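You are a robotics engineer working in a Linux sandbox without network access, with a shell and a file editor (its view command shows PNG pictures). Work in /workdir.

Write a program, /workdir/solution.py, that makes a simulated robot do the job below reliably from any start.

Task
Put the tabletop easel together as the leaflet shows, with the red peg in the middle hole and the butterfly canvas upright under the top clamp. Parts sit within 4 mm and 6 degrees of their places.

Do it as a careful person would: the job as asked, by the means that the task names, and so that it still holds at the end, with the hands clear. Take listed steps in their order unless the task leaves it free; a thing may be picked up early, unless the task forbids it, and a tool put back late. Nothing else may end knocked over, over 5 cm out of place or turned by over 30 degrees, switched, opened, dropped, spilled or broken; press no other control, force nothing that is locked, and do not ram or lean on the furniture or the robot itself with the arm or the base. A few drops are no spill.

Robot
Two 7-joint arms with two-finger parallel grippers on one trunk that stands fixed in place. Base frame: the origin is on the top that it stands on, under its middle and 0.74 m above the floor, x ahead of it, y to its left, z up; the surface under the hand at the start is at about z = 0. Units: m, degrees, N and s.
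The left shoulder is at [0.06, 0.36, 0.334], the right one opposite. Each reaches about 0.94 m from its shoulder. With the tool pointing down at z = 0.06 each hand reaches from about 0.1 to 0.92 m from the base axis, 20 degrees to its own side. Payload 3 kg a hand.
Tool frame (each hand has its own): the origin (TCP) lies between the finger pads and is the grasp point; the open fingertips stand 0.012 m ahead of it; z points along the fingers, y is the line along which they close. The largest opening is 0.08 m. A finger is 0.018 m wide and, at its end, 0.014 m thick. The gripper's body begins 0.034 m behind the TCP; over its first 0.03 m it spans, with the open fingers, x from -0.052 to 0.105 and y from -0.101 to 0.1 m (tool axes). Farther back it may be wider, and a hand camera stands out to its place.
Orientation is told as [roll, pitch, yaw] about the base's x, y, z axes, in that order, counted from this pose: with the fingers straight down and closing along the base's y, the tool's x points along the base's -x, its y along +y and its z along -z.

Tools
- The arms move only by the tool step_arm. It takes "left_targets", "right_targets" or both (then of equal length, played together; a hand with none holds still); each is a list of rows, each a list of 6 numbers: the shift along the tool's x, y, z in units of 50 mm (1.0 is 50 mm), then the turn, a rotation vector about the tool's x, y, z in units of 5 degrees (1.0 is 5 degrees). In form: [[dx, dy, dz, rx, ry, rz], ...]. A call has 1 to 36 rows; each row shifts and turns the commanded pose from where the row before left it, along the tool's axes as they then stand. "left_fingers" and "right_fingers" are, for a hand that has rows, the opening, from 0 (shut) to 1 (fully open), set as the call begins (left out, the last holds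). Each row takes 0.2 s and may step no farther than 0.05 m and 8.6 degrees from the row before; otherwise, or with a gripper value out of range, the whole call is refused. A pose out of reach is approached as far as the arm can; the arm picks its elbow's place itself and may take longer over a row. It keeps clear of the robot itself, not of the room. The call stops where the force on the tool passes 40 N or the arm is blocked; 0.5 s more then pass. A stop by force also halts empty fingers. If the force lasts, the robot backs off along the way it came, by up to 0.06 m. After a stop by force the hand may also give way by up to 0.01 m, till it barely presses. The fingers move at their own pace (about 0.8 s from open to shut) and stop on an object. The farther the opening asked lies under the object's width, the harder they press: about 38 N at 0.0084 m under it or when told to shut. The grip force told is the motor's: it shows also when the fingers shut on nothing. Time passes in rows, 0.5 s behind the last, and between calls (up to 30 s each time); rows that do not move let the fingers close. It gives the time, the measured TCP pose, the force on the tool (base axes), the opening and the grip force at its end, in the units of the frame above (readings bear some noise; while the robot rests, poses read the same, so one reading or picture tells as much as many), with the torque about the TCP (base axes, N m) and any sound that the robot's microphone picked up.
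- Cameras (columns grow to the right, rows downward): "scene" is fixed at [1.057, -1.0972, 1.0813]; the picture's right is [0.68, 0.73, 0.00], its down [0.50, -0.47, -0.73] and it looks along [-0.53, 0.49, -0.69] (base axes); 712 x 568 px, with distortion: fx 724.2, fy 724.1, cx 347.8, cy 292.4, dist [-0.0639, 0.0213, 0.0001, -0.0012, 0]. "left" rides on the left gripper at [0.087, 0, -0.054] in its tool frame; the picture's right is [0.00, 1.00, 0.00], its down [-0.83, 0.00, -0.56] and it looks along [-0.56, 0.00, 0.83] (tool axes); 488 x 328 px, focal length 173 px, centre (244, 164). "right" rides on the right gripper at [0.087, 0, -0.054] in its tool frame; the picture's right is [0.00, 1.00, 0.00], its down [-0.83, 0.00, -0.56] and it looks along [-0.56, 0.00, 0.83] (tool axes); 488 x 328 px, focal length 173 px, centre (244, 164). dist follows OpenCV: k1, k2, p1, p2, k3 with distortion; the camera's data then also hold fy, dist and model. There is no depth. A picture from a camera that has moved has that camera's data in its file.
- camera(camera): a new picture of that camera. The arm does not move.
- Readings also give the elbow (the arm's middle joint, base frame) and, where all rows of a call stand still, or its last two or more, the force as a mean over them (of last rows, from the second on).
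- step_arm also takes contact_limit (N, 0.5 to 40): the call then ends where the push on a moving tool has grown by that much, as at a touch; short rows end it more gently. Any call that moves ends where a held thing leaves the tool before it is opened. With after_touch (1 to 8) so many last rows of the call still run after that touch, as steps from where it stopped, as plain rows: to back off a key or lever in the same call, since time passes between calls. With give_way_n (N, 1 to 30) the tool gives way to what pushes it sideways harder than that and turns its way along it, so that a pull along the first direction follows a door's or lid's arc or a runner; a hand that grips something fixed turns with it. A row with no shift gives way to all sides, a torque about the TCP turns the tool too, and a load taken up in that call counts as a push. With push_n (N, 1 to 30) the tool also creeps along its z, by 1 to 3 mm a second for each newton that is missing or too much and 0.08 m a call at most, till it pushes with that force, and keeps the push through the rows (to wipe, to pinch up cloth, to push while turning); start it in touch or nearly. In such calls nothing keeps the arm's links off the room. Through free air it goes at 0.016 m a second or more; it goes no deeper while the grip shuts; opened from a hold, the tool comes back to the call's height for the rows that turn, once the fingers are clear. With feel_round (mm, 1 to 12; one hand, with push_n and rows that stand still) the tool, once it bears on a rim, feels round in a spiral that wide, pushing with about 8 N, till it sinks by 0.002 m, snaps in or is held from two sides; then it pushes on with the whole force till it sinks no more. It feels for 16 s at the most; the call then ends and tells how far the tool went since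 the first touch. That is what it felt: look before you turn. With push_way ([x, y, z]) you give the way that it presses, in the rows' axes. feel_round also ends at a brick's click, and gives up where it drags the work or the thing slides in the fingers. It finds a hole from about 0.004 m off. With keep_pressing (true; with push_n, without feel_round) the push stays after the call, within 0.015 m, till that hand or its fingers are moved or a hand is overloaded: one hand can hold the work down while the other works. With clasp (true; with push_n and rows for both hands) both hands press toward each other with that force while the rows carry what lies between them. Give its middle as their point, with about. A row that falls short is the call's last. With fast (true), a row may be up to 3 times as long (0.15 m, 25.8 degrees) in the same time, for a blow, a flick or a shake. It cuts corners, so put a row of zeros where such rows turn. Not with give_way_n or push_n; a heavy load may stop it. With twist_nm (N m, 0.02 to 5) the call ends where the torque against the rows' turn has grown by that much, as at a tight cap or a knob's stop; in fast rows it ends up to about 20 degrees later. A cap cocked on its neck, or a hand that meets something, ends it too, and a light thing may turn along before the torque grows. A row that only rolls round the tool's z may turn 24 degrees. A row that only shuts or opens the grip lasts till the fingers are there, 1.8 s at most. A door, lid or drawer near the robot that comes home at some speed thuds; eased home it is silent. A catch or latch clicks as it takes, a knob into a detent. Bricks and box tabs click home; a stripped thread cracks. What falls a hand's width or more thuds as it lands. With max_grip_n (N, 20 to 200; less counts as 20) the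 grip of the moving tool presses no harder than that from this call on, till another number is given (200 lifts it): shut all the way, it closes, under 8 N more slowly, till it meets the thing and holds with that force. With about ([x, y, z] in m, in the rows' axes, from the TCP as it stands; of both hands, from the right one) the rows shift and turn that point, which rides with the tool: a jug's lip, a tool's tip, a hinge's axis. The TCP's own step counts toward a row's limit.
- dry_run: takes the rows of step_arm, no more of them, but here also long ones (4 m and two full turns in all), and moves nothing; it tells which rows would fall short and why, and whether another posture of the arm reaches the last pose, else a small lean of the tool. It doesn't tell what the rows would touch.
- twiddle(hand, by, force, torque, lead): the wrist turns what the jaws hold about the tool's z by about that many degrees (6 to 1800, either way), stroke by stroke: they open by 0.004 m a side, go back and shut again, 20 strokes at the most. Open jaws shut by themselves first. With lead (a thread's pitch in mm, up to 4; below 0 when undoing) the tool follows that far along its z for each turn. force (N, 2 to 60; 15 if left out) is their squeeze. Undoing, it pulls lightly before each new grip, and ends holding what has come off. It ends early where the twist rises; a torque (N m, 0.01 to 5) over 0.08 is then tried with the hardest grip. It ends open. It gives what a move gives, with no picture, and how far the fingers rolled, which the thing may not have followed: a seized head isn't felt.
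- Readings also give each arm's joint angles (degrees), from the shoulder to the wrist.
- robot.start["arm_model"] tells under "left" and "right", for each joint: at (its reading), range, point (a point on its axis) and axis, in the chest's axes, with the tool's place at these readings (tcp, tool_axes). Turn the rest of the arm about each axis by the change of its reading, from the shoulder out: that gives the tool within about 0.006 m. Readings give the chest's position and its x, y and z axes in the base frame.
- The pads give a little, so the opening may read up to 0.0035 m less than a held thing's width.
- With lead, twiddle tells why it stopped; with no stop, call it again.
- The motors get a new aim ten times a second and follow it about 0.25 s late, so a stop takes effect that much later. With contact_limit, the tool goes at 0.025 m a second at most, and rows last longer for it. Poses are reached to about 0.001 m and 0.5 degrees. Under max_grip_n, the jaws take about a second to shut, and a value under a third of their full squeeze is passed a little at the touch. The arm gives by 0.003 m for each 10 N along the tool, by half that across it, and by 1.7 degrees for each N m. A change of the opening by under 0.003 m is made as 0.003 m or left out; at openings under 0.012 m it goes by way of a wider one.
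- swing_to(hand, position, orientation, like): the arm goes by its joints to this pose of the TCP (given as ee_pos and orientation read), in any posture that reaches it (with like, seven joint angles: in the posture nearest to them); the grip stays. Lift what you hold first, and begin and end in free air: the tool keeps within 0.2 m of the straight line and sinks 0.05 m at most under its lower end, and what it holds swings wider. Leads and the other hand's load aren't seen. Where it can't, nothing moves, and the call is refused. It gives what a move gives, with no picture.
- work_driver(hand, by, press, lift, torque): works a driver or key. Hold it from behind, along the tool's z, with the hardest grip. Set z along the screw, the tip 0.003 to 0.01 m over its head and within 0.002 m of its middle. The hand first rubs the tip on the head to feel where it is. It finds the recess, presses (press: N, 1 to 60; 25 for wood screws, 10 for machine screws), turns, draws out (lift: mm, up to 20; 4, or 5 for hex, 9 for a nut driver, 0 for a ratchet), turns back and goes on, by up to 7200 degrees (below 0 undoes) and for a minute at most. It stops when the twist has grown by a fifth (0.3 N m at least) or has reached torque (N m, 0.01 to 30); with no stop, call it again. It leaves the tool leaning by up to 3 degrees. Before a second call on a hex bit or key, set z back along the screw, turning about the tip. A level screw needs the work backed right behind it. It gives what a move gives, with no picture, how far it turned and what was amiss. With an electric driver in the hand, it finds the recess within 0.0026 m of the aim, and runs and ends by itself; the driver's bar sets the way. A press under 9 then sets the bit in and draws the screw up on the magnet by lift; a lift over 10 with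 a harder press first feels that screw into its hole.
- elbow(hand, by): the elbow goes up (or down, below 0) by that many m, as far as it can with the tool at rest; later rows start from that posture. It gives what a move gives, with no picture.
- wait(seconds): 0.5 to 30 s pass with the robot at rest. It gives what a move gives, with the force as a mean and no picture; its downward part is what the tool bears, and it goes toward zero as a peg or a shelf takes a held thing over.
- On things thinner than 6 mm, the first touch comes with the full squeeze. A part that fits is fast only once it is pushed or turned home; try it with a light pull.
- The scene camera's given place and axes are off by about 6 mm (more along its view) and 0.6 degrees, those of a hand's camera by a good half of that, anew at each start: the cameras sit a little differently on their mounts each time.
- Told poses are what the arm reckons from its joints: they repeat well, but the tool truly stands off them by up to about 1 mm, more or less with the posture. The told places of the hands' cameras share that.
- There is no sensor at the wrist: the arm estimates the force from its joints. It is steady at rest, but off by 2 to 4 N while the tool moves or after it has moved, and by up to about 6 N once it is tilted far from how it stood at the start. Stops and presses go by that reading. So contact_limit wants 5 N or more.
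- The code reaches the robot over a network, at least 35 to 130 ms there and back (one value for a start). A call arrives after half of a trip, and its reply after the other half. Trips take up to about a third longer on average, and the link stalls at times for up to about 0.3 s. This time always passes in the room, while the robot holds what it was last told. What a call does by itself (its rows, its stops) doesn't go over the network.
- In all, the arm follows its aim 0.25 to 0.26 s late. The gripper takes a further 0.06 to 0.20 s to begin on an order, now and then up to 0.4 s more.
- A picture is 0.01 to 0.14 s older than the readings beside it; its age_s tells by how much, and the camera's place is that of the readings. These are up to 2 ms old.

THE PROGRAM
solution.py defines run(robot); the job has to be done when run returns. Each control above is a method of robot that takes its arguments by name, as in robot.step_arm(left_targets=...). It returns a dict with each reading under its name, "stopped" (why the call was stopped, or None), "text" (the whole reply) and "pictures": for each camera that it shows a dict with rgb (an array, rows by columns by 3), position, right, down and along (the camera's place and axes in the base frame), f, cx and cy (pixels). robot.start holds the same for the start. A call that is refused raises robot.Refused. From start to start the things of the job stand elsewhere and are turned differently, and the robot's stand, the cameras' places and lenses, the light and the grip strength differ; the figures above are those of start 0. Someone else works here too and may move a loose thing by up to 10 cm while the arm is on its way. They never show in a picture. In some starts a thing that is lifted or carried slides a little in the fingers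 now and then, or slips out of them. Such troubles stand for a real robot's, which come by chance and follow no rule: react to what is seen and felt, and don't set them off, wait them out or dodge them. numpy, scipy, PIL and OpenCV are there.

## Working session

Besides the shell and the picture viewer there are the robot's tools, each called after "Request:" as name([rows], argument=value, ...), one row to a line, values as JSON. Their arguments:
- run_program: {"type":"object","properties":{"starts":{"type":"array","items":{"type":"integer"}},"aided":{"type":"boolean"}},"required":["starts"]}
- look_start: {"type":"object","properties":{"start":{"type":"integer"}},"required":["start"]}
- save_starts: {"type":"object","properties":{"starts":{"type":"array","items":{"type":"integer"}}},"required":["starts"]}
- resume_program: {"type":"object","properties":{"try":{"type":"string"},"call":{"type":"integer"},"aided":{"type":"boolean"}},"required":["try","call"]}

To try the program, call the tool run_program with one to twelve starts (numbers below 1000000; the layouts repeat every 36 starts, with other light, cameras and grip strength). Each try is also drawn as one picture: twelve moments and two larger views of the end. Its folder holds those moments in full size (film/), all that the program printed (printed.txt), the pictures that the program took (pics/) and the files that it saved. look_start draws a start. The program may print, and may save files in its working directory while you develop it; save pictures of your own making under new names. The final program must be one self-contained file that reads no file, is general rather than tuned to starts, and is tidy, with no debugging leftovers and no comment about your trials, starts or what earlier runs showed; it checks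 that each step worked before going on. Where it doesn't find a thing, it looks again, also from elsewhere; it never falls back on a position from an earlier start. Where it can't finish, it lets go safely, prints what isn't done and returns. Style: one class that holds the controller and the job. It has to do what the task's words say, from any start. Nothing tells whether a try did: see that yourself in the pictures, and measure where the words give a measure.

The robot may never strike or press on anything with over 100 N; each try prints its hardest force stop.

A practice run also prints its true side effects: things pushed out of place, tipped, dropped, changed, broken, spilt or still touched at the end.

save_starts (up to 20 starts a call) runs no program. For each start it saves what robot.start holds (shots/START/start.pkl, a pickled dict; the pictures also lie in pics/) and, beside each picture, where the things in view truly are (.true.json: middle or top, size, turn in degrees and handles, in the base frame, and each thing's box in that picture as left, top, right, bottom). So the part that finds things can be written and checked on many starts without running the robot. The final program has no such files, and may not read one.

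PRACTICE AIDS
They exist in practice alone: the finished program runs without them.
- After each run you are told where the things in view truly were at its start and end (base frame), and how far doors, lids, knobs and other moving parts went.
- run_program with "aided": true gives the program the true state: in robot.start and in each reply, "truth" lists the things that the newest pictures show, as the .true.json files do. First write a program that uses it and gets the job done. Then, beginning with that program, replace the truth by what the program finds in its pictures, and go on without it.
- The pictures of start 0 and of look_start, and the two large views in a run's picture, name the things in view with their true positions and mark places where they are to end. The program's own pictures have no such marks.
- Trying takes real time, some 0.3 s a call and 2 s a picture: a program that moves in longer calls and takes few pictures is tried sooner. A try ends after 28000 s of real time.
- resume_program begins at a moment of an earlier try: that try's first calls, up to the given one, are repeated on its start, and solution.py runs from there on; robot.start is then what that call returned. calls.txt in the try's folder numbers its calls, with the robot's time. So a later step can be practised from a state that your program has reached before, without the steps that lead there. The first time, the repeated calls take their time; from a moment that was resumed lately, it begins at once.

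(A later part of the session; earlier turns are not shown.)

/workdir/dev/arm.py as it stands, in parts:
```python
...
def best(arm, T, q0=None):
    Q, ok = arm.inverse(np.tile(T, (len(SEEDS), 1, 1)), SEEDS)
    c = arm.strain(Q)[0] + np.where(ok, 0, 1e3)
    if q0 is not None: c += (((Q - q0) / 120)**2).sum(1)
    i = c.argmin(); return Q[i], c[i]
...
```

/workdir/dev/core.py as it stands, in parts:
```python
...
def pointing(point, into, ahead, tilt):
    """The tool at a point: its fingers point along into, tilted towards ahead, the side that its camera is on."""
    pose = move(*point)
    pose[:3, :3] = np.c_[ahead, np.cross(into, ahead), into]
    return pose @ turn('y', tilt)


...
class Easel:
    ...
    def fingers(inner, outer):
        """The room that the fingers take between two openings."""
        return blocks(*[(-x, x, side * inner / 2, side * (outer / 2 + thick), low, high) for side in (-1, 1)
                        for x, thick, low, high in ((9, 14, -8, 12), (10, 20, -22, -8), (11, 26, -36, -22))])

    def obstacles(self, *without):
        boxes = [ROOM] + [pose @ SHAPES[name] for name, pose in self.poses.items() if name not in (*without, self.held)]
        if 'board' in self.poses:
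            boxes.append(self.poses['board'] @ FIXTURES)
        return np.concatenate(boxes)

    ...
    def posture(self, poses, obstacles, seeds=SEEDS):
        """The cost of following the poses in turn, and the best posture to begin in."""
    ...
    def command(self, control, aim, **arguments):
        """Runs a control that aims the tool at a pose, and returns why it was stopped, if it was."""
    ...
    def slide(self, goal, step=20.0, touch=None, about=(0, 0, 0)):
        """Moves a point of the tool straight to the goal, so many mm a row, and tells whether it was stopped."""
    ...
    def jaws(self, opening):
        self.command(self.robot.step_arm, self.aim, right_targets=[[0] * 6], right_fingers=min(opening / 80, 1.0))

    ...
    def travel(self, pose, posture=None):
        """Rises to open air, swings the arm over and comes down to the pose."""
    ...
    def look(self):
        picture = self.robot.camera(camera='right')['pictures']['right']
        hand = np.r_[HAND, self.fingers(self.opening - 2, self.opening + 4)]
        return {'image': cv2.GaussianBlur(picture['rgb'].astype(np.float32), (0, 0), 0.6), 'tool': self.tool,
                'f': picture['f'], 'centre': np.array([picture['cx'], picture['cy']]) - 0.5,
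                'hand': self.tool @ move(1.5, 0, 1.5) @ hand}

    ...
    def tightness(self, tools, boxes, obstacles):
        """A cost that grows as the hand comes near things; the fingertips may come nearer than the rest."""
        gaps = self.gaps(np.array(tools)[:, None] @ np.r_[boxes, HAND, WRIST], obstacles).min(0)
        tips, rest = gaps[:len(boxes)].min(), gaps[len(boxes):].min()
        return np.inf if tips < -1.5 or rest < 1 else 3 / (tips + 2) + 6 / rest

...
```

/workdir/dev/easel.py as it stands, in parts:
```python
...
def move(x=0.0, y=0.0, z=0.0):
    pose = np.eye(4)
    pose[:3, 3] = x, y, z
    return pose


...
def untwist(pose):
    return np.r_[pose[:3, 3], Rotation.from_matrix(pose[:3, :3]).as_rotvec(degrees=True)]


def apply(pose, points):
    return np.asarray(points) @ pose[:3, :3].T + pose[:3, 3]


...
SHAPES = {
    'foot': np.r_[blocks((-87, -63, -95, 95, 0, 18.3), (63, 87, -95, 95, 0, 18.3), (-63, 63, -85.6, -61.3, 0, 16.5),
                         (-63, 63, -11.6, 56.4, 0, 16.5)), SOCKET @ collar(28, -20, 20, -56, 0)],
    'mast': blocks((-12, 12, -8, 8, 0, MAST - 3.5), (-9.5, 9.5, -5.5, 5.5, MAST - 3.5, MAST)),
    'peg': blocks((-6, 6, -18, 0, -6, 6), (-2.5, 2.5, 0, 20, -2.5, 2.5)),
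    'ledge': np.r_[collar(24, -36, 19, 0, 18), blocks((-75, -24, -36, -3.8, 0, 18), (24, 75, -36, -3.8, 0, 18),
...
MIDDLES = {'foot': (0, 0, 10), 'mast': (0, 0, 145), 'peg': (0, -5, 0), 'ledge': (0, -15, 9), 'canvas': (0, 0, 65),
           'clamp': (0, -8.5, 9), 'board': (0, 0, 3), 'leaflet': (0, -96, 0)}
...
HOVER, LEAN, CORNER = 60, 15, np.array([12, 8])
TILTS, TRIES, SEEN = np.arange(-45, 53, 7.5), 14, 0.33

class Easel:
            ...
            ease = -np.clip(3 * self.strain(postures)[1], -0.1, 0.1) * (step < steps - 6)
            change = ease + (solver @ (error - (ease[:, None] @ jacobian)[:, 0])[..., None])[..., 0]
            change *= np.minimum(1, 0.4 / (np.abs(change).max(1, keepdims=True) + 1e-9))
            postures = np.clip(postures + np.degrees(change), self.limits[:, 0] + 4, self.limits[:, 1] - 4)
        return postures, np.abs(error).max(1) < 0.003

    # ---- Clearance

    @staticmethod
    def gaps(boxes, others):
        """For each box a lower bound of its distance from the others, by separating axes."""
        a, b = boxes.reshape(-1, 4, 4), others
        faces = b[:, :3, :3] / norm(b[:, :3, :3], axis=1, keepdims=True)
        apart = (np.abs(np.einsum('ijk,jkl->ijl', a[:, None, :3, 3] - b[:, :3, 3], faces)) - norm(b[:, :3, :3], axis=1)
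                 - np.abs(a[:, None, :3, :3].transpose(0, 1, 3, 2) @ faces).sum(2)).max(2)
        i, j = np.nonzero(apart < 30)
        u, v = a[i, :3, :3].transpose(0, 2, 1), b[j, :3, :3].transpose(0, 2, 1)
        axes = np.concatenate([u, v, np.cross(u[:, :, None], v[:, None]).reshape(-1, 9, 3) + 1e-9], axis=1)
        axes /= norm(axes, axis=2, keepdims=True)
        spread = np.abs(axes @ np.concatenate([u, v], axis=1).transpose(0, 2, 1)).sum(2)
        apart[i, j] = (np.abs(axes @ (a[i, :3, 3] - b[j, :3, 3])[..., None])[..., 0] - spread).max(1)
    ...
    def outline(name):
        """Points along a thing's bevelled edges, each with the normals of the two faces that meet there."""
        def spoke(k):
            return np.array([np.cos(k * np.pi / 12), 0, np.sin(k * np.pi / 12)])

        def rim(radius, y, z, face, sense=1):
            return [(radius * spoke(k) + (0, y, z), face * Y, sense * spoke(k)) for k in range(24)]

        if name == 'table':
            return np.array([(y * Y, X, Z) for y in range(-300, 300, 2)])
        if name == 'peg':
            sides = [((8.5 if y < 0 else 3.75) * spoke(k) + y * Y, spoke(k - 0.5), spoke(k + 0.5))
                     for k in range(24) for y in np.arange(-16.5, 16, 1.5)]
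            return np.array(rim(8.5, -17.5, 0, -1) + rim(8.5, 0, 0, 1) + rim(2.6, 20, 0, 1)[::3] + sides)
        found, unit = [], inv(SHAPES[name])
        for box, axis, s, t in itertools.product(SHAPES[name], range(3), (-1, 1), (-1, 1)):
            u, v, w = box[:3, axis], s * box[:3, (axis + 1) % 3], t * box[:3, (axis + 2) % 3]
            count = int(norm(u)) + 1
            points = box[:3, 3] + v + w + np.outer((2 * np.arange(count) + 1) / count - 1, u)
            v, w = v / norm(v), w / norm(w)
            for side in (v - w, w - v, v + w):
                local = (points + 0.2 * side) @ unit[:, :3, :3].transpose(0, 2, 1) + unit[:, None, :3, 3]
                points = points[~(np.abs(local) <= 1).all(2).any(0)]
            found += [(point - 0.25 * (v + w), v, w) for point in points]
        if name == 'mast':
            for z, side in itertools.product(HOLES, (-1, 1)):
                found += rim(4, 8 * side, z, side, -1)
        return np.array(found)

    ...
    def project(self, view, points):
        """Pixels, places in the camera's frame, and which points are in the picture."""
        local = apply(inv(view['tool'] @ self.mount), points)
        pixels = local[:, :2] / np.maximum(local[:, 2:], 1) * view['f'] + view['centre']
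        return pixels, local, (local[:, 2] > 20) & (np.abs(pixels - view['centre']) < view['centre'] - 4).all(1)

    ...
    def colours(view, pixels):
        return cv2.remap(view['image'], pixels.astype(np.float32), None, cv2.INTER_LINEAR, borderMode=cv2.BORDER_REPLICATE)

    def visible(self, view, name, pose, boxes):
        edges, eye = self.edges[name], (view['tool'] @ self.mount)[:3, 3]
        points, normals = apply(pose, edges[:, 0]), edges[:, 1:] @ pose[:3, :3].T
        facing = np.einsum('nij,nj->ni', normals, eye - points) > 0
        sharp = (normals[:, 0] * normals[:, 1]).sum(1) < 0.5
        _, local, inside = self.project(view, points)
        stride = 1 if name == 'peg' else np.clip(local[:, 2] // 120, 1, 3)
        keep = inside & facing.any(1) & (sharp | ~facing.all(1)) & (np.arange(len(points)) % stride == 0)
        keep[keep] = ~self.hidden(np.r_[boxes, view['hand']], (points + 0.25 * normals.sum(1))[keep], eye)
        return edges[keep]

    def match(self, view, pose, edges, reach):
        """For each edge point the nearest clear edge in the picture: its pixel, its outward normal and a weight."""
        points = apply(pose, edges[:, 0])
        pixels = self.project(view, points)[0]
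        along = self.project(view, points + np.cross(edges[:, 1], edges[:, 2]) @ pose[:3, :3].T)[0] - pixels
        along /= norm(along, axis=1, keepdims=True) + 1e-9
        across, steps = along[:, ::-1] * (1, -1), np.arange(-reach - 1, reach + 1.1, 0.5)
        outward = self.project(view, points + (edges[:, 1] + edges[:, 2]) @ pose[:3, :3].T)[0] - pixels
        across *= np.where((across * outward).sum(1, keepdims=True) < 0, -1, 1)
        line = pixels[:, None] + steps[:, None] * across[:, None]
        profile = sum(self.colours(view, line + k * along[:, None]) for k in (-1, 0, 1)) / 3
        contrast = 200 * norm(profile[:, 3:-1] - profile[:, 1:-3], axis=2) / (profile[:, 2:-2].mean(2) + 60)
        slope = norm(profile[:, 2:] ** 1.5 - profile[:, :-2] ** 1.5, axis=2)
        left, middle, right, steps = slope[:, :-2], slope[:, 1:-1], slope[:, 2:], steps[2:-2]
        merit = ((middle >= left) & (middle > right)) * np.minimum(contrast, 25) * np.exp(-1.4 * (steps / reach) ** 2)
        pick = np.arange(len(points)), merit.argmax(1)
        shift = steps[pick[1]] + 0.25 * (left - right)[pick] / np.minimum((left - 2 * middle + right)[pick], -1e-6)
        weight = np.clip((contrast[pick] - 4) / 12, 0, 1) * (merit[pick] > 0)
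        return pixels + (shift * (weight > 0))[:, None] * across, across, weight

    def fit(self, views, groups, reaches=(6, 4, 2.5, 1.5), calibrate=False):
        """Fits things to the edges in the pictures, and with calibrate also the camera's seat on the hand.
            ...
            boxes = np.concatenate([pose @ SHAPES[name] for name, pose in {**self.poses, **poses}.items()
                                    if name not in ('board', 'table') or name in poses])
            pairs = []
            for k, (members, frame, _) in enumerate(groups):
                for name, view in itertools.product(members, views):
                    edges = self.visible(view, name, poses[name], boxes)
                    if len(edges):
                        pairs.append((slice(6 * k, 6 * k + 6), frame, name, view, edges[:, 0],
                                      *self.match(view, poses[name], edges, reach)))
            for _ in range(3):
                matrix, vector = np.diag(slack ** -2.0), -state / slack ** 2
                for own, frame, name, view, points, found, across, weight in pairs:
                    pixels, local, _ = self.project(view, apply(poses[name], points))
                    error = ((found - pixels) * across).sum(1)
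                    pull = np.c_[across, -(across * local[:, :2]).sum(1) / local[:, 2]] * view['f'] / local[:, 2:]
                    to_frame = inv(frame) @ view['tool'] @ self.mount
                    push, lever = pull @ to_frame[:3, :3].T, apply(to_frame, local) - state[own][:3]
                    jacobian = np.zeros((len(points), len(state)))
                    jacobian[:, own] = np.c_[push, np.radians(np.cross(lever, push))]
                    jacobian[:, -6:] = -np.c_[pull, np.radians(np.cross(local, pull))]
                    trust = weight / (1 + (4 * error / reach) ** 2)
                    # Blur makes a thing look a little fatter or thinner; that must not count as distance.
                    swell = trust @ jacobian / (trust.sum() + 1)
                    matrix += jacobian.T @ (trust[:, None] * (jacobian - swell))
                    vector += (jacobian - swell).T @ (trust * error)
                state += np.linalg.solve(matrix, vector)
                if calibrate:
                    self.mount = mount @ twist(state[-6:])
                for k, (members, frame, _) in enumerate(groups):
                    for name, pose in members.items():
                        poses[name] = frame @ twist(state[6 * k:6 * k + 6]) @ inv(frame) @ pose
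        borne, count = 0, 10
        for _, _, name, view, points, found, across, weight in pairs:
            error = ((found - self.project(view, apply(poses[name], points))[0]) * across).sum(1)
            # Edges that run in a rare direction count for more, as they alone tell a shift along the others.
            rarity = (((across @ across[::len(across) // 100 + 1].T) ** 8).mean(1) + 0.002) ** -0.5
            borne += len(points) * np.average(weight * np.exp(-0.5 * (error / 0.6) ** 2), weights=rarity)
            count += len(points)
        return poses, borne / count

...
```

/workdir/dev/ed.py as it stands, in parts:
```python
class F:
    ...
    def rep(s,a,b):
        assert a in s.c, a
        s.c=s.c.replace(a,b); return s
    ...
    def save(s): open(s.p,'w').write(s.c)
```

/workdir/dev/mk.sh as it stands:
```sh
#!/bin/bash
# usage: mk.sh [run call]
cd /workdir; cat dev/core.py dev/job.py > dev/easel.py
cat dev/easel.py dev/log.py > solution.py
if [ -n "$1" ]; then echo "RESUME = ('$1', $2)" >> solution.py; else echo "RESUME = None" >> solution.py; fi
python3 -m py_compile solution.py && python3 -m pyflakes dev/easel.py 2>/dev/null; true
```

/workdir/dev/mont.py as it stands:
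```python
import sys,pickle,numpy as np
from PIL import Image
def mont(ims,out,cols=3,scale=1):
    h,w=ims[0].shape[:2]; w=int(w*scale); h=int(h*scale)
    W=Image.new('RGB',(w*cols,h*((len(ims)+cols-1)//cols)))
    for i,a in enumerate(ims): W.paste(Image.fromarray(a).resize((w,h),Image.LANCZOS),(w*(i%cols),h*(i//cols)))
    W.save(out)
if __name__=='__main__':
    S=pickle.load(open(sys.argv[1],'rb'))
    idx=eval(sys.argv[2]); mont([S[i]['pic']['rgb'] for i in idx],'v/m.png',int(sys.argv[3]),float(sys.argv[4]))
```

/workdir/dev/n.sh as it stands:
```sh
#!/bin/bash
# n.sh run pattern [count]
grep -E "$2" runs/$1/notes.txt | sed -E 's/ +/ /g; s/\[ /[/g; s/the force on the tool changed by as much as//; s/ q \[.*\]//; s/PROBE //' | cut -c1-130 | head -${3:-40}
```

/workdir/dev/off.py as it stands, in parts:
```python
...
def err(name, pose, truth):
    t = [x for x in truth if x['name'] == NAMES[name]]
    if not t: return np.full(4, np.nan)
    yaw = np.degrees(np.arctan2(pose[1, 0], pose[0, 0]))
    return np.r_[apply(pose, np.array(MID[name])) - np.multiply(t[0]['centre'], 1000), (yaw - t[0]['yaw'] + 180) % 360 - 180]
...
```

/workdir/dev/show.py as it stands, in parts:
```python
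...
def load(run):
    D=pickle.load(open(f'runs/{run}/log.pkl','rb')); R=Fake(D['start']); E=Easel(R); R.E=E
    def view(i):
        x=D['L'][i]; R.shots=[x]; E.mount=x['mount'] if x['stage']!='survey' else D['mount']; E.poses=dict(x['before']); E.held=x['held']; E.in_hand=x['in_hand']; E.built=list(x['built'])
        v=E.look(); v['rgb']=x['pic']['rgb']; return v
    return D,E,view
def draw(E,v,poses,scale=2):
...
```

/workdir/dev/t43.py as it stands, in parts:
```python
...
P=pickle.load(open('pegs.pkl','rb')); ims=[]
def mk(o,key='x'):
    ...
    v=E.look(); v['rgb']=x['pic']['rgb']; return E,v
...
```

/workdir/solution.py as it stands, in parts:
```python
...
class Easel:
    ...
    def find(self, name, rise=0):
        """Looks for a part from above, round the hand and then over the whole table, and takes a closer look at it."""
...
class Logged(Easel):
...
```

```bash
cd /workdir && cat dev/ed.py && python3 - <<'E'
import sys; sys.path.insert(0,'dev')
from ed import F
f=F('dev/core.py')
f.rep("""        def spoke(k):
            return np.array([np.cos(k * np.pi / 12), 0, np.sin(k * np.pi / 12)])

        def rim(radius, y, z, face, sense=1):
            return [(radius * spoke(k) + (0, y, z), face * Y, sense * spoke(k)) for k in range(24)]
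""","""        def spoke(k):
            return np.array([np.cos(k * np.pi / 12), 0, np.sin(k * np.pi / 12)])

        def rim(radius, y, z, face, sense=1, step=1):
            return [(radius * spoke(k) + (0, y, z), face * Y, sense * spoke(k)) for k in np.arange(0, 24, step)]
""")
f.rep("rim(8.5, -17.5, 0, -1) + rim(8.5, 0, 0, 1) + rim(2.6, 20, 0, 1)[::3] + sides","rim(RR, -17.3, 0, -1, step=0.4) + rim(RR, 0, 0, 1, step=0.4) + rim(2.6, 20, 0, 1, step=3) + sides")
f.rep("sharp = (normals[:, 0] * normals[:, 1]).sum(1) < 0.5","sharp = ((normals[:, 0] * normals[:, 1]).sum(1) < 0.5) & (name != 'peg')")
f.rep("def match(self, view, pose, edges, reach):","def match(self, view, name, pose, edges, reach):")
f.rep("""        pick = np.arange(len(points)), merit.argmax(1)
""","""        if name == 'peg':
            # The glossy head mirrors things, so on it only a step from red to another colour counts.
            red = self.redness(profile)
            merit *= (edges[:, :1, 1] > 0) | (red[:, 4:] < np.minimum(red[:, :-4] - 0.03, R1))
        pick = np.arange(len(points)), merit.argmax(1)
""")
f.rep("self.match(view, poses[name], edges, reach)","self.match(view, name, poses[name], edges, reach)")
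f.rep("""    def visible(self, view, name""","""    @staticmethod
    def redness(colours):
        return colours @ (1, -2, 1) / (colours.sum(-1) + 20)

    def visible(self, view, name""")
f.rep("swell = trust @ jacobian / (trust.sum() + 1)","swell = trust @ jacobian / (trust.sum() + 1) * ((name, self.held) != ('peg', 'peg'))")
f.rep("TILTS, TRIES","RR, R1 = 8.7, 0.15\nTILTS, TRIES")
f.save()
E
dev/mk.sh; cat > dev/t48.py <<'E'
from t43 import *
import easel
L=pickle.load(open('runs/032_start72/log.pkl','rb'))
for i in (0,5,10): P.append(dict(run='032_start72',res='x',x={**L['L'][i],'in_hand':L['L'][0]['in_hand']},start=L['start']))
def go(sl,verbose=False):
    out=[]; ims=[]
    for j,o in enumerate(P):
        E,v=mk(o); x=o['x']; T=E.tool@E.in_hand
        t=[a for a in x['truth'] or [] if a['name']=='ledge peg'][0]
        fr=E.tool@move(*apply(E.in_hand,(0,-12,0)))
        p,s=E.fit([v],[({'peg':T},fr,sl)],(8,5,3,2,1.5)); q=inv(T)@p['peg']; tip=apply(q,(0,20,0))
        a,b=[t['tilt']-np.degrees(np.arccos(abs(K[2,1]))) for K in (T,p['peg'])]
        out.append((a,b,s))
        if verbose: print(f"{o['run'][1:3]}_{o['run'][9:]}{'!' if o['res']!='ok' else ' '} {a:4.1f}>{b:4.1f} tip {tip[0]:4.1f} {tip[2]:4.1f} s {s:.2f}",end=' || ' if j%3<2 else '\n')
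        if o['res']!='ok': ims.append(np.ascontiguousarray(draw(E,v,p,4)[192*4:256*4,219*4:269*4]))
    out=np.array(out); 
    if verbose: mont(ims,'v/m.png',7,1)
    return out[:-2,1].mean().round(2),out[:-2,0].std().round(2),out[:-2,1].std().round(2),out[-2:,1].round(1),out[:,2].min().round(2)
if __name__=='__main__':
    print('\n',go((.8,1.5,3,.2,2.5,.2),True))
    for pt in (1,1.5,4): print(pt,go((.8,1.5,3,.2,pt,.2)))
E
OMP_NUM_THREADS=1 python3 dev/t48.py
```

```text
class F:
    def __init__(s,p): s.p=p; s.c=open(p).read()
    def rep(s,a,b):
        assert a in s.c, a
        s.c=s.c.replace(a,b); return s
    def cut(s,a,b,new):
        i=s.c.index(a); j=s.c.index(b,i) if b else len(s.c); s.c=s.c[:i]+new+s.c[j:]; return s
    def save(s): open(s.p,'w').write(s.c)
20_48! -0.7> 0.2 tip  0.2 -4.7 s 0.51 || 20_52   0.2> 0.9 tip  0.0 -0.8 s 0.68 || 20_53   0.7> 0.4 tip  1.4  0.3 s 0.64
20_54! -1.5>-1.0 tip  0.4 -3.8 s 0.75 || 20_55   0.3>-0.0 tip  0.5  0.4 s 0.63 || 20_56  -0.7>-1.7 tip  0.7  1.9 s 0.65
20_57! -0.3>-0.4 tip  0.6  0.5 s 0.63 || 20_59  -0.7>-1.1 tip  0.8 -0.2 s 0.67 || 23_48  -0.6>-0.4 tip  0.8 -0.2 s 0.70
23_49  -0.0>-0.6 tip  0.4  0.3 s 0.69 || 23_50  -0.6>-0.5 tip  0.0 -1.8 s 0.66 || 23_51   0.6> 0.2 tip  0.5 -0.1 s 0.67
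23_54  -0.5>-0.6 tip  0.1 -0.7 s 0.76 || 23_56  -0.5>-1.3 tip  0.9  1.5 s 0.64 || 26_61! -0.8> 0.1 tip  0.7 -1.6 s 0.59
26_62! -1.5> 0.3 tip  1.4 -2.5 s 0.67 || 26_62   0.6> 1.2 tip  1.0 -1.1 s 0.55 || 26_63   0.5> 0.1 tip  0.4  0.2 s 0.60
26_64   0.2>-0.4 tip  0.1 -0.2 s 0.65 || 26_65   0.5>-0.1 tip  0.1  0.2 s 0.65 || 26_66   0.1> 0.6 tip  0.8 -0.2 s 0.69
26_67  -0.5>-0.8 tip  1.0  0.7 s 0.57 || 26_68  -0.5>-0.7 tip  0.3 -0.3 s 0.66 || 26_69   0.0>-0.2 tip  0.7  0.2 s 0.58
26_70   0.5> 0.8 tip  0.5  0.2 s 0.62 || 26_71   0.0>-0.3 tip -0.1 -0.1 s 0.72 || 30_60! -0.5>-0.4 tip  0.1 -1.2 s 0.66
30_72   0.8> 0.7 tip  0.9 -0.1 s 0.71 || 30_73   0.2>-0.1 tip  0.2 -0.1 s 0.67 || 30_74  -0.3> 0.2 tip  0.1 -0.3 s 0.68
30_75  -0.4>-0.7 tip  0.1  0.0 s 0.71 || 30_76! -1.5>-0.1 tip  0.7 -5.0 s 0.66 || 30_76! -2.3>-1.5 tip  0.6 -3.7 s 0.66
30_76!  0.7>-0.2 tip  0.7 -1.3 s 0.61 || 30_77   0.4>-0.1 tip -0.1  0.0 s 0.66 || 30_78! -1.3> 0.9 tip  0.9 -2.9 s 0.69
30_78   0.2> 0.6 tip  0.7 -0.4 s 0.70 || 32_72!  0.7> 0.5 tip  0.9 -0.1 s 0.66 || 32_72!  8.3> 5.3 tip  0.4  3.6 s 0.39
32_72!  8.3> 5.4 tip  0.5  3.3 s 0.27 || 
 (np.float64(-0.15), np.float64(0.73), np.float64(0.66), array([5.3, 5.4]), np.float64(0.27))
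1 (np.float64(-0.22), np.float64(0.73), np.float64(0.65), array([8.2, 8.3]), np.float64(0.2))
1.5 (np.float64(-0.2), np.float64(0.73), np.float64(0.61), array([7.9, 8. ]), np.float64(0.15))
4 (np.float64(-0.02), np.float64(0.73), np.float64(0.94), array([3.3, 3.2]), np.float64(0.52))
```

View /workdir/v/m.png

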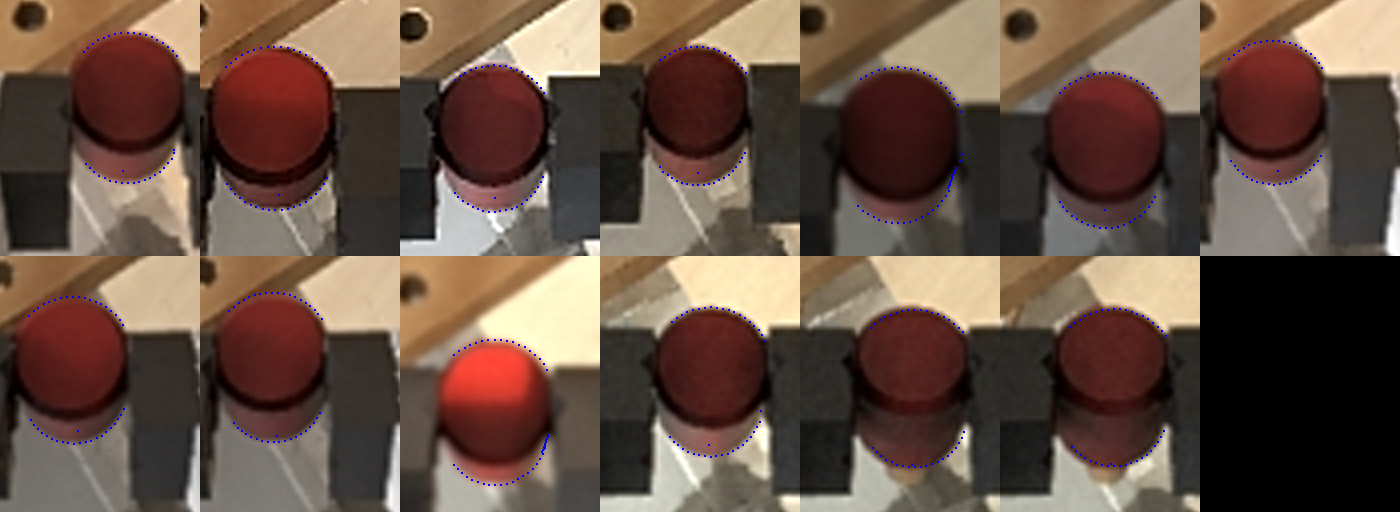

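```bash
cd /workdir && cat > dev/t49.py <<'E'
from show import *
D,E,view=load('030_start78'); v=view(54); T=E.tool@E.in_hand
for sl in ((1,1,1,.5,1,.5),(4,1,4,1,6,1)):
    p,s=E.fit([v],[({'canvas':T},E.tool,sl)],(4,3,2.5,2,1.5,1.5)); P=p['canvas']
    print(untwist(inv(E.tool)@P@inv(E.in_hand)),s)
    e=E.visible(v,'canvas',P,P@SHAPES['canvas']); f,a,w=E.match(v,'canvas',P,e,3); px=E.project(v,apply(P,e[:,0]))[0]; er=((f-px)*a).sum(1)
    key=np.round(np.c_[e[:,1],e[:,2]]).astype(int)
    for k in np.unique(key,axis=0):
        m=(key==k).all(1); print(k,m.sum(),'err',er[m][::max(1,m.sum()//6)].round(1),'w',w[m].mean().round(2),px[m].mean(0).round())
E
OMP_NUM_THREADS=1 python3 dev/t49.py
```

```text
[-0.2 -0.8  0.4 -0.1 -0.5 -0. ] 0.28443127709366856
[ 0 -1  0  0  0  1] 57 err [0.4 0.9 0.7 1.  0.8 0.9 0.9] w 0.96 [225. 136.]
[ 0  0  1 -1  0  0] 9 err [0.2 0.9 1.  0.9 1.  1.  1.  1.  0.8] w 1.0 [241.  31.]
[0 0 1 1 0 0] 8 err [0.8 0.2 0.1 0.7 1.1 1.1 2.8 2.4] w 0.59 [244. 300.]
[0 1 0 0 0 1] 57 err [0.6 1.  1.3 0.8 1.1 0.6 0.9] w 1.0 [259. 136.]
[-0.2 -0.8  0.4 -0.3 -0.5 -0.2] 0.25833445517277026
[ 0 -1  0  0  0  1] 57 err [0.4 0.9 0.9 1.  0.8 0.9 0.9] w 0.96 [225. 136.]
[ 0  0  1 -1  0  0] 9 err [0.6 1.1 1.1 1.  1.1 1.  1.1 1.1 0.9] w 1.0 [241.  31.]
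[0 0 1 1 0 0] 8 err [0.8 0.4 0.4 0.7 1.4 1.4 0.4 2.5] w 0.54 [244. 300.]
[0 1 0 0 0 1] 57 err [0.6 1.1 1.4 0.8 1.1 0.6 0.9] w 1.0 [259. 136.]
```

```bash
cd /workdir && python3 - <<'E'
import sys; sys.path.insert(0,'dev')
from ed import F
f=F('dev/core.py')
f.rep("""            # Edges that run in a rare direction""","""            error -= SW * np.clip(weight @ error / (weight.sum() + 5), -1, 1)
            # Edges that run in a rare direction""")
f.rep("RR, R1 = 8.7, 0.15","RR, R1, SW = 8.7, 0.15, 1")
f.save()
E
dev/mk.sh; cat > dev/t50.py <<'E'
from show import *
import easel,glob,collections
rng=np.random.default_rng(0); R=collections.defaultdict(list)
for run in [f.split('/')[1] for f in sorted(glob.glob('runs/026*/log.pkl')+glob.glob('runs/030*/log.pkl'))]:
    D,E,view=load(run)
    for i,x in enumerate(D['L']):
        st=x['stage'].split(); A=x.get('after',{})
        if st[0] not in ('take','put','release','inspect') or not A: continue
        v=view(i); E.poses.update(A); G=[]
        if st[0]=='take': G=[('take '+st[1],{st[1]:A[st[1]]},(10,10,2,1,1,8))]
        else:
            if 'foot' in A: G.append((st[0]+' easel',{p:E.poses[p] for p in x['built']},(4,4,.5,.1,.1,2)))
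            if st[0]!='inspect' and st[1] in A: G.append((x['stage'],{st[1]:A[st[1]]},(2,2,2,1,1,1)))
        for key,mem,sl in G:
            n=list(mem)[0]
            if norm(err(n,mem[n],x['truth'] or [])[:3])>5: continue
            fr=move(*apply(mem[n],MIDDLES[n])); a=rng.uniform(0,6.3); sh=move(25*np.cos(a),25*np.sin(a)); r=[]
            for sw in (0,1):
                easel.SW=sw
                r+=[E.fit([v],[(mem,fr,sl)],(2.5,1.5))[1],E.fit([v],[({k:sh@T for k,T in mem.items()},sh@fr,sl)])[1]]
            R[key].append(r)
for k in sorted(R):
    r=np.array(R[k]); p=lambda a,q: ' '.join(f'{z:.2f}' for z in np.percentile(a,q))
    print(f'{k:15s} {len(r):3d} right old {p(r[:,0],(0,10,50))} new {p(r[:,2],(0,10,50))} | wrong old {p(r[:,1],(50,90,100))} new {p(r[:,3],(50,90,100))}')
E
OMP_NUM_THREADS=1 python3 dev/t50.py
```

```text
inspect easel    15 right old 0.62 0.66 0.70 new 0.64 0.68 0.72 | wrong old 0.28 0.36 0.38 new 0.32 0.37 0.38
put canvas       16 right old 0.71 0.77 0.85 new 0.71 0.82 0.87 | wrong old 0.13 0.31 0.39 new 0.15 0.34 0.44
put clamp        15 right old 0.57 0.60 0.67 new 0.54 0.63 0.75 | wrong old 0.11 0.28 0.32 new 0.12 0.28 0.32
put easel       139 right old 0.37 0.50 0.64 new 0.37 0.51 0.68 | wrong old 0.18 0.35 0.45 new 0.21 0.37 0.59
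put ledge        22 right old 0.50 0.58 0.65 new 0.64 0.68 0.75 | wrong old 0.13 0.33 0.41 new 0.13 0.35 0.41
put mast         23 right old 0.62 0.67 0.70 new 0.62 0.67 0.71 | wrong old 0.20 0.34 0.41 new 0.19 0.36 0.41
put peg          25 right old 0.54 0.59 0.66 new 0.55 0.59 0.67 | wrong old 0.01 0.10 0.13 new 0.01 0.10 0.12
release canvas   18 right old 0.45 0.58 0.83 new 0.57 0.72 0.86 | wrong old 0.31 0.46 0.49 new 0.36 0.49 0.49
release clamp    15 right old 0.49 0.52 0.68 new 0.53 0.63 0.73 | wrong old 0.13 0.23 0.28 new 0.17 0.26 0.32
release easel    89 right old 0.41 0.56 0.66 new 0.41 0.60 0.69 | wrong old 0.19 0.39 0.57 new 0.21 0.40 0.67
release ledge    18 right old 0.59 0.67 0.77 new 0.66 0.68 0.79 | wrong old 0.16 0.24 0.28 new 0.17 0.26 0.27
release mast     20 right old 0.71 0.77 0.79 new 0.75 0.79 0.82 | wrong old 0.36 0.43 0.47 new 0.39 0.45 0.48
release peg      18 right old 0.69 0.70 0.75 new 0.69 0.70 0.76 | wrong old 0.01 0.07 0.10 new 0.02 0.08 0.11
take canvas      66 right old 0.63 0.79 0.86 new 0.78 0.84 0.88 | wrong old 0.24 0.55 0.65 new 0.27 0.56 0.65
take clamp       55 right old 0.48 0.59 0.71 new 0.48 0.69 0.78 | wrong old 0.14 0.25 0.39 new 0.15 0.26 0.40
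take foot        60 right old 0.42 0.51 0.61 new 0.43 0.52 0.61 | wrong old 0.16 0.30 0.38 new 0.17 0.32 0.37
take ledge       63 right old 0.59 0.68 0.76 new 0.69 0.74 0.81 | wrong old 0.13 0.28 0.43 new 0.15 0.29 0.43
take mast        63 right old 0.75 0.81 0.86 new 0.80 0.82 0.87 | wrong old 0.23 0.56 0.70 new 0.28 0.58 0.71
take peg         88 right old 0.48 0.52 0.65 new 0.47 0.54 0.66 | wrong old 0.01 0.06 0.38 new 0.01 0.06 0.49
```

```bash
cd /workdir && cat runs/0*/notes.txt | grep -E "\] STOP" | sed -E 's/.*STOP //; s/[0-9]+/N/g; s/ \[.*//' | cut -c1-90 | sort | uniq -c; python3 - <<'E'
import pickle
D=pickle.load(open(f'runs/030_start78/log.pkl','rb'))
print([(i,x['call']) for i,x in enumerate(D['L']) if x['stage']=='pick_up canvas'][:8])
E
dev/n.sh 030_start78 "refit.*table" 4; python3 dev/show.py 030_start78 "[71,72,73,74]" 4 0.8
```

```text
      7 [N draw_out] slide err
      4 [N park canvas] slide err
      2 [N park clamp] slide err
      4 [N park peg] slide err
     26 [N put canvas] slide err
     39 [N put clamp] slide err
      2 [N put foot] slide (N,) {'touch': N} err
     35 [N put foot] slide err
     38 [N put ledge] slide err
      1 [N put mast] slide (N.N,) {'touch': N} err
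    120 [N put mast] slide err
     10 [N put peg] slide err
     12 [N put_back] slide err
     28 [N stand_foot] slide err
      1 [N start] slide err
     13 [N take canvas] slide err
      9 [N take clamp] slide err
      1 [N take mast] slide err
    121 row N : the force on the tool changed by as much as
    228 row N : the force on the tool changed by as much as 
     14 row N : the held thing left the tool; the commanded 
      1 stopped : the force on the tool passed its limit at N N (the r
     12 stopped : the held thing left the tool; the commanded pose is n
      3 stopped in row N (right hand): the force on the tool changed by as much as was asked; the 
      1 stopped in row N (right hand): the held thing left the tool; the commanded pose is now the
[(69, 285), (70, 288), (71, 290), (72, 293), (80, 316), (81, 319), (82, 321), (83, 324)]
[293 pick_up canvas] refit v [69, 70, 71, 72] 0.13 table [74.4 0. 0. -0. -0. 0.2]
[324 pick_up canvas] refit v [80, 81, 82, 83] 0.24 table [74.2 0. 0. -0. -0. 0.3]
[355 pick_up canvas] refit v [91, 92, 93, 94] 0.25 table [74.1 0. 0. 0. 0. 0.1]
[386 pick_up canvas] refit v [102, 103, 104, 105] 0.16 table [74.1 0. 0. -0. -0. 0.1]
```

View /workdir/v/m.png

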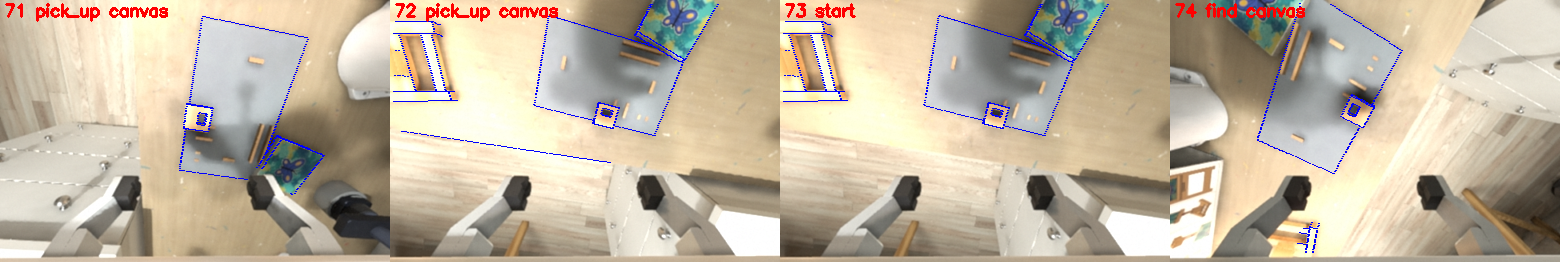

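```bash
cd /workdir && python3 - <<'E'
import sys; sys.path.insert(0,'dev')
from ed import F
f=F('dev/core.py')
f.rep("SW * np.clip","np.clip").rep("RR, R1, SW = 8.7, 0.15, 1\n","").rep("rim(RR,","rim(8.7,").rep("0.03, R1)","0.03, 0.15)")
f.save()
E
grep -n BEGIN runs/024_start56/notes.txt | head -3;  grep -n BEGIN runs/029_start56/notes.txt | head -3; dev/mk.sh 024_start56 133; cat > dev/exp_corner.py <<'E'

def _exp(s, name):
    def tr(tag):
        s.look(); t = [x for x in s.L[-1]['truth'] if 'butterfly' in x['name']]
        print(tag, [(np.multiply(x['centre'], 1000).round(), x['yaw'], x['tilt']) for x in t], 'w', round(s.opening, 1), s.reply['right_finger_force'], s.reply['right_wrist_force'])
    s.held = None; s.poses.pop('canvas', None); s.find('canvas')
    C = s.poses['canvas']; mid = apply(C, (0, 0, 65)); best = (np.inf,)
    for a in (-1, 1):
        for b in (-1, 1):
            out = C[:3, :3] @ (a, 0, b) / 2 ** .5; out[2] = 0
            for side in (-1, 1):
                T = pointing(mid + out * (92 - DEPTH - 9) + 6 * Z, -Z, side * out, 0)
                c = s.tightness([T], s.fingers(2 * DEPTH + 46, 2 * DEPTH + 46), s.obstacles('canvas'))
                k, q = s.posture([move(z=60) @ T, T], s.obstacles())
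                if c + k + (side > 0) < best[0]: best = (c + k + (side > 0), T, q)
    _, T, q = best
    s.jaws(2 * DEPTH + 50); s.travel(move(z=60) @ T, q); s.slide(T, 4, touch=7); tr('open')
    s.command(s.robot.step_arm, s.aim, right_targets=[[0] * 6], right_fingers=0.0, max_grip_n=20); tr('shut')
    s.slide(move(z=20) @ T, 3); tr('20')
    s.slide(move(z=60) @ T, 5); tr('60')
    raise LookupError('done')
Logged.build = _exp
Logged.give_up = lambda s: None
DEPTH = 14
E
cat dev/exp_corner.py >> solution.py
```

```text
1:[114 take canvas] BEGIN
1:[133 pick_up canvas] BEGIN
2:[133 find canvas] BEGIN
20:[164 find canvas] BEGIN
```

Request:
resume_program(try="024_start56", call=133, aided=true)

```text
start 56: the program ran to its end; ended at 251 s after 27 calls; force stops 0; side effects: none; picture: runs/033_start56/film.png
truly, at the start (base frame, m): easel foot middle [0.369, -0.573, 0.035], turned 133.0 degrees; easel mast middle [0.318, -0.25, 0.021], turned -177.0 degrees; ledge peg middle [0.38, -0.126, 0.015], turned 93.0 degrees; canvas ledge middle [0.401, -0.326, 0.019], turned 93.0 degrees; butterfly canvas middle [0.25, -0.194, 0.071], turned 93.0 degrees; top clamp middle [0.391, -0.194, 0.02], turned 93.0 degrees; easel parts board middle [0.333, -0.249, 0.01], turned 93.0 degrees
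truly, at the end (base frame, m): easel foot middle [0.364, -0.706, 0.035], turned -170.0 degrees; easel mast middle [0.374, -0.757, 0.169], turned -170.0 degrees; canvas ledge middle [0.37, -0.74, 0.135], turned -170.0 degrees; butterfly canvas middle [0.422, -0.524, 0.009], turned 71.0 degrees; top clamp middle [0.391, -0.194, 0.02], turned 93.0 degrees; easel parts board middle [0.333, -0.249, 0.01], turned 93.0 degrees
open [(array([ 454., -514.,    9.]), 75.0, 90)] w 79.9 0.1 [2.0, 2.0, -1.5]
shut [(array([ 422., -524.,    9.]), 70.0, 90)] w 0.0 31.3 [3.1, 0.6, -0.4]
20 [(array([ 422., -524.,    9.]), 71.0, 90)] w 0.0 31.2 [4.5, 1.5, -1.6]
60 [(array([ 422., -524.,    9.]), 71.0, 90)] w 0.0 31.2 [2.5, 1.1, 0.1]
Stopped: done. Not in place: canvas, clamp.
built 4 cpu 5
```

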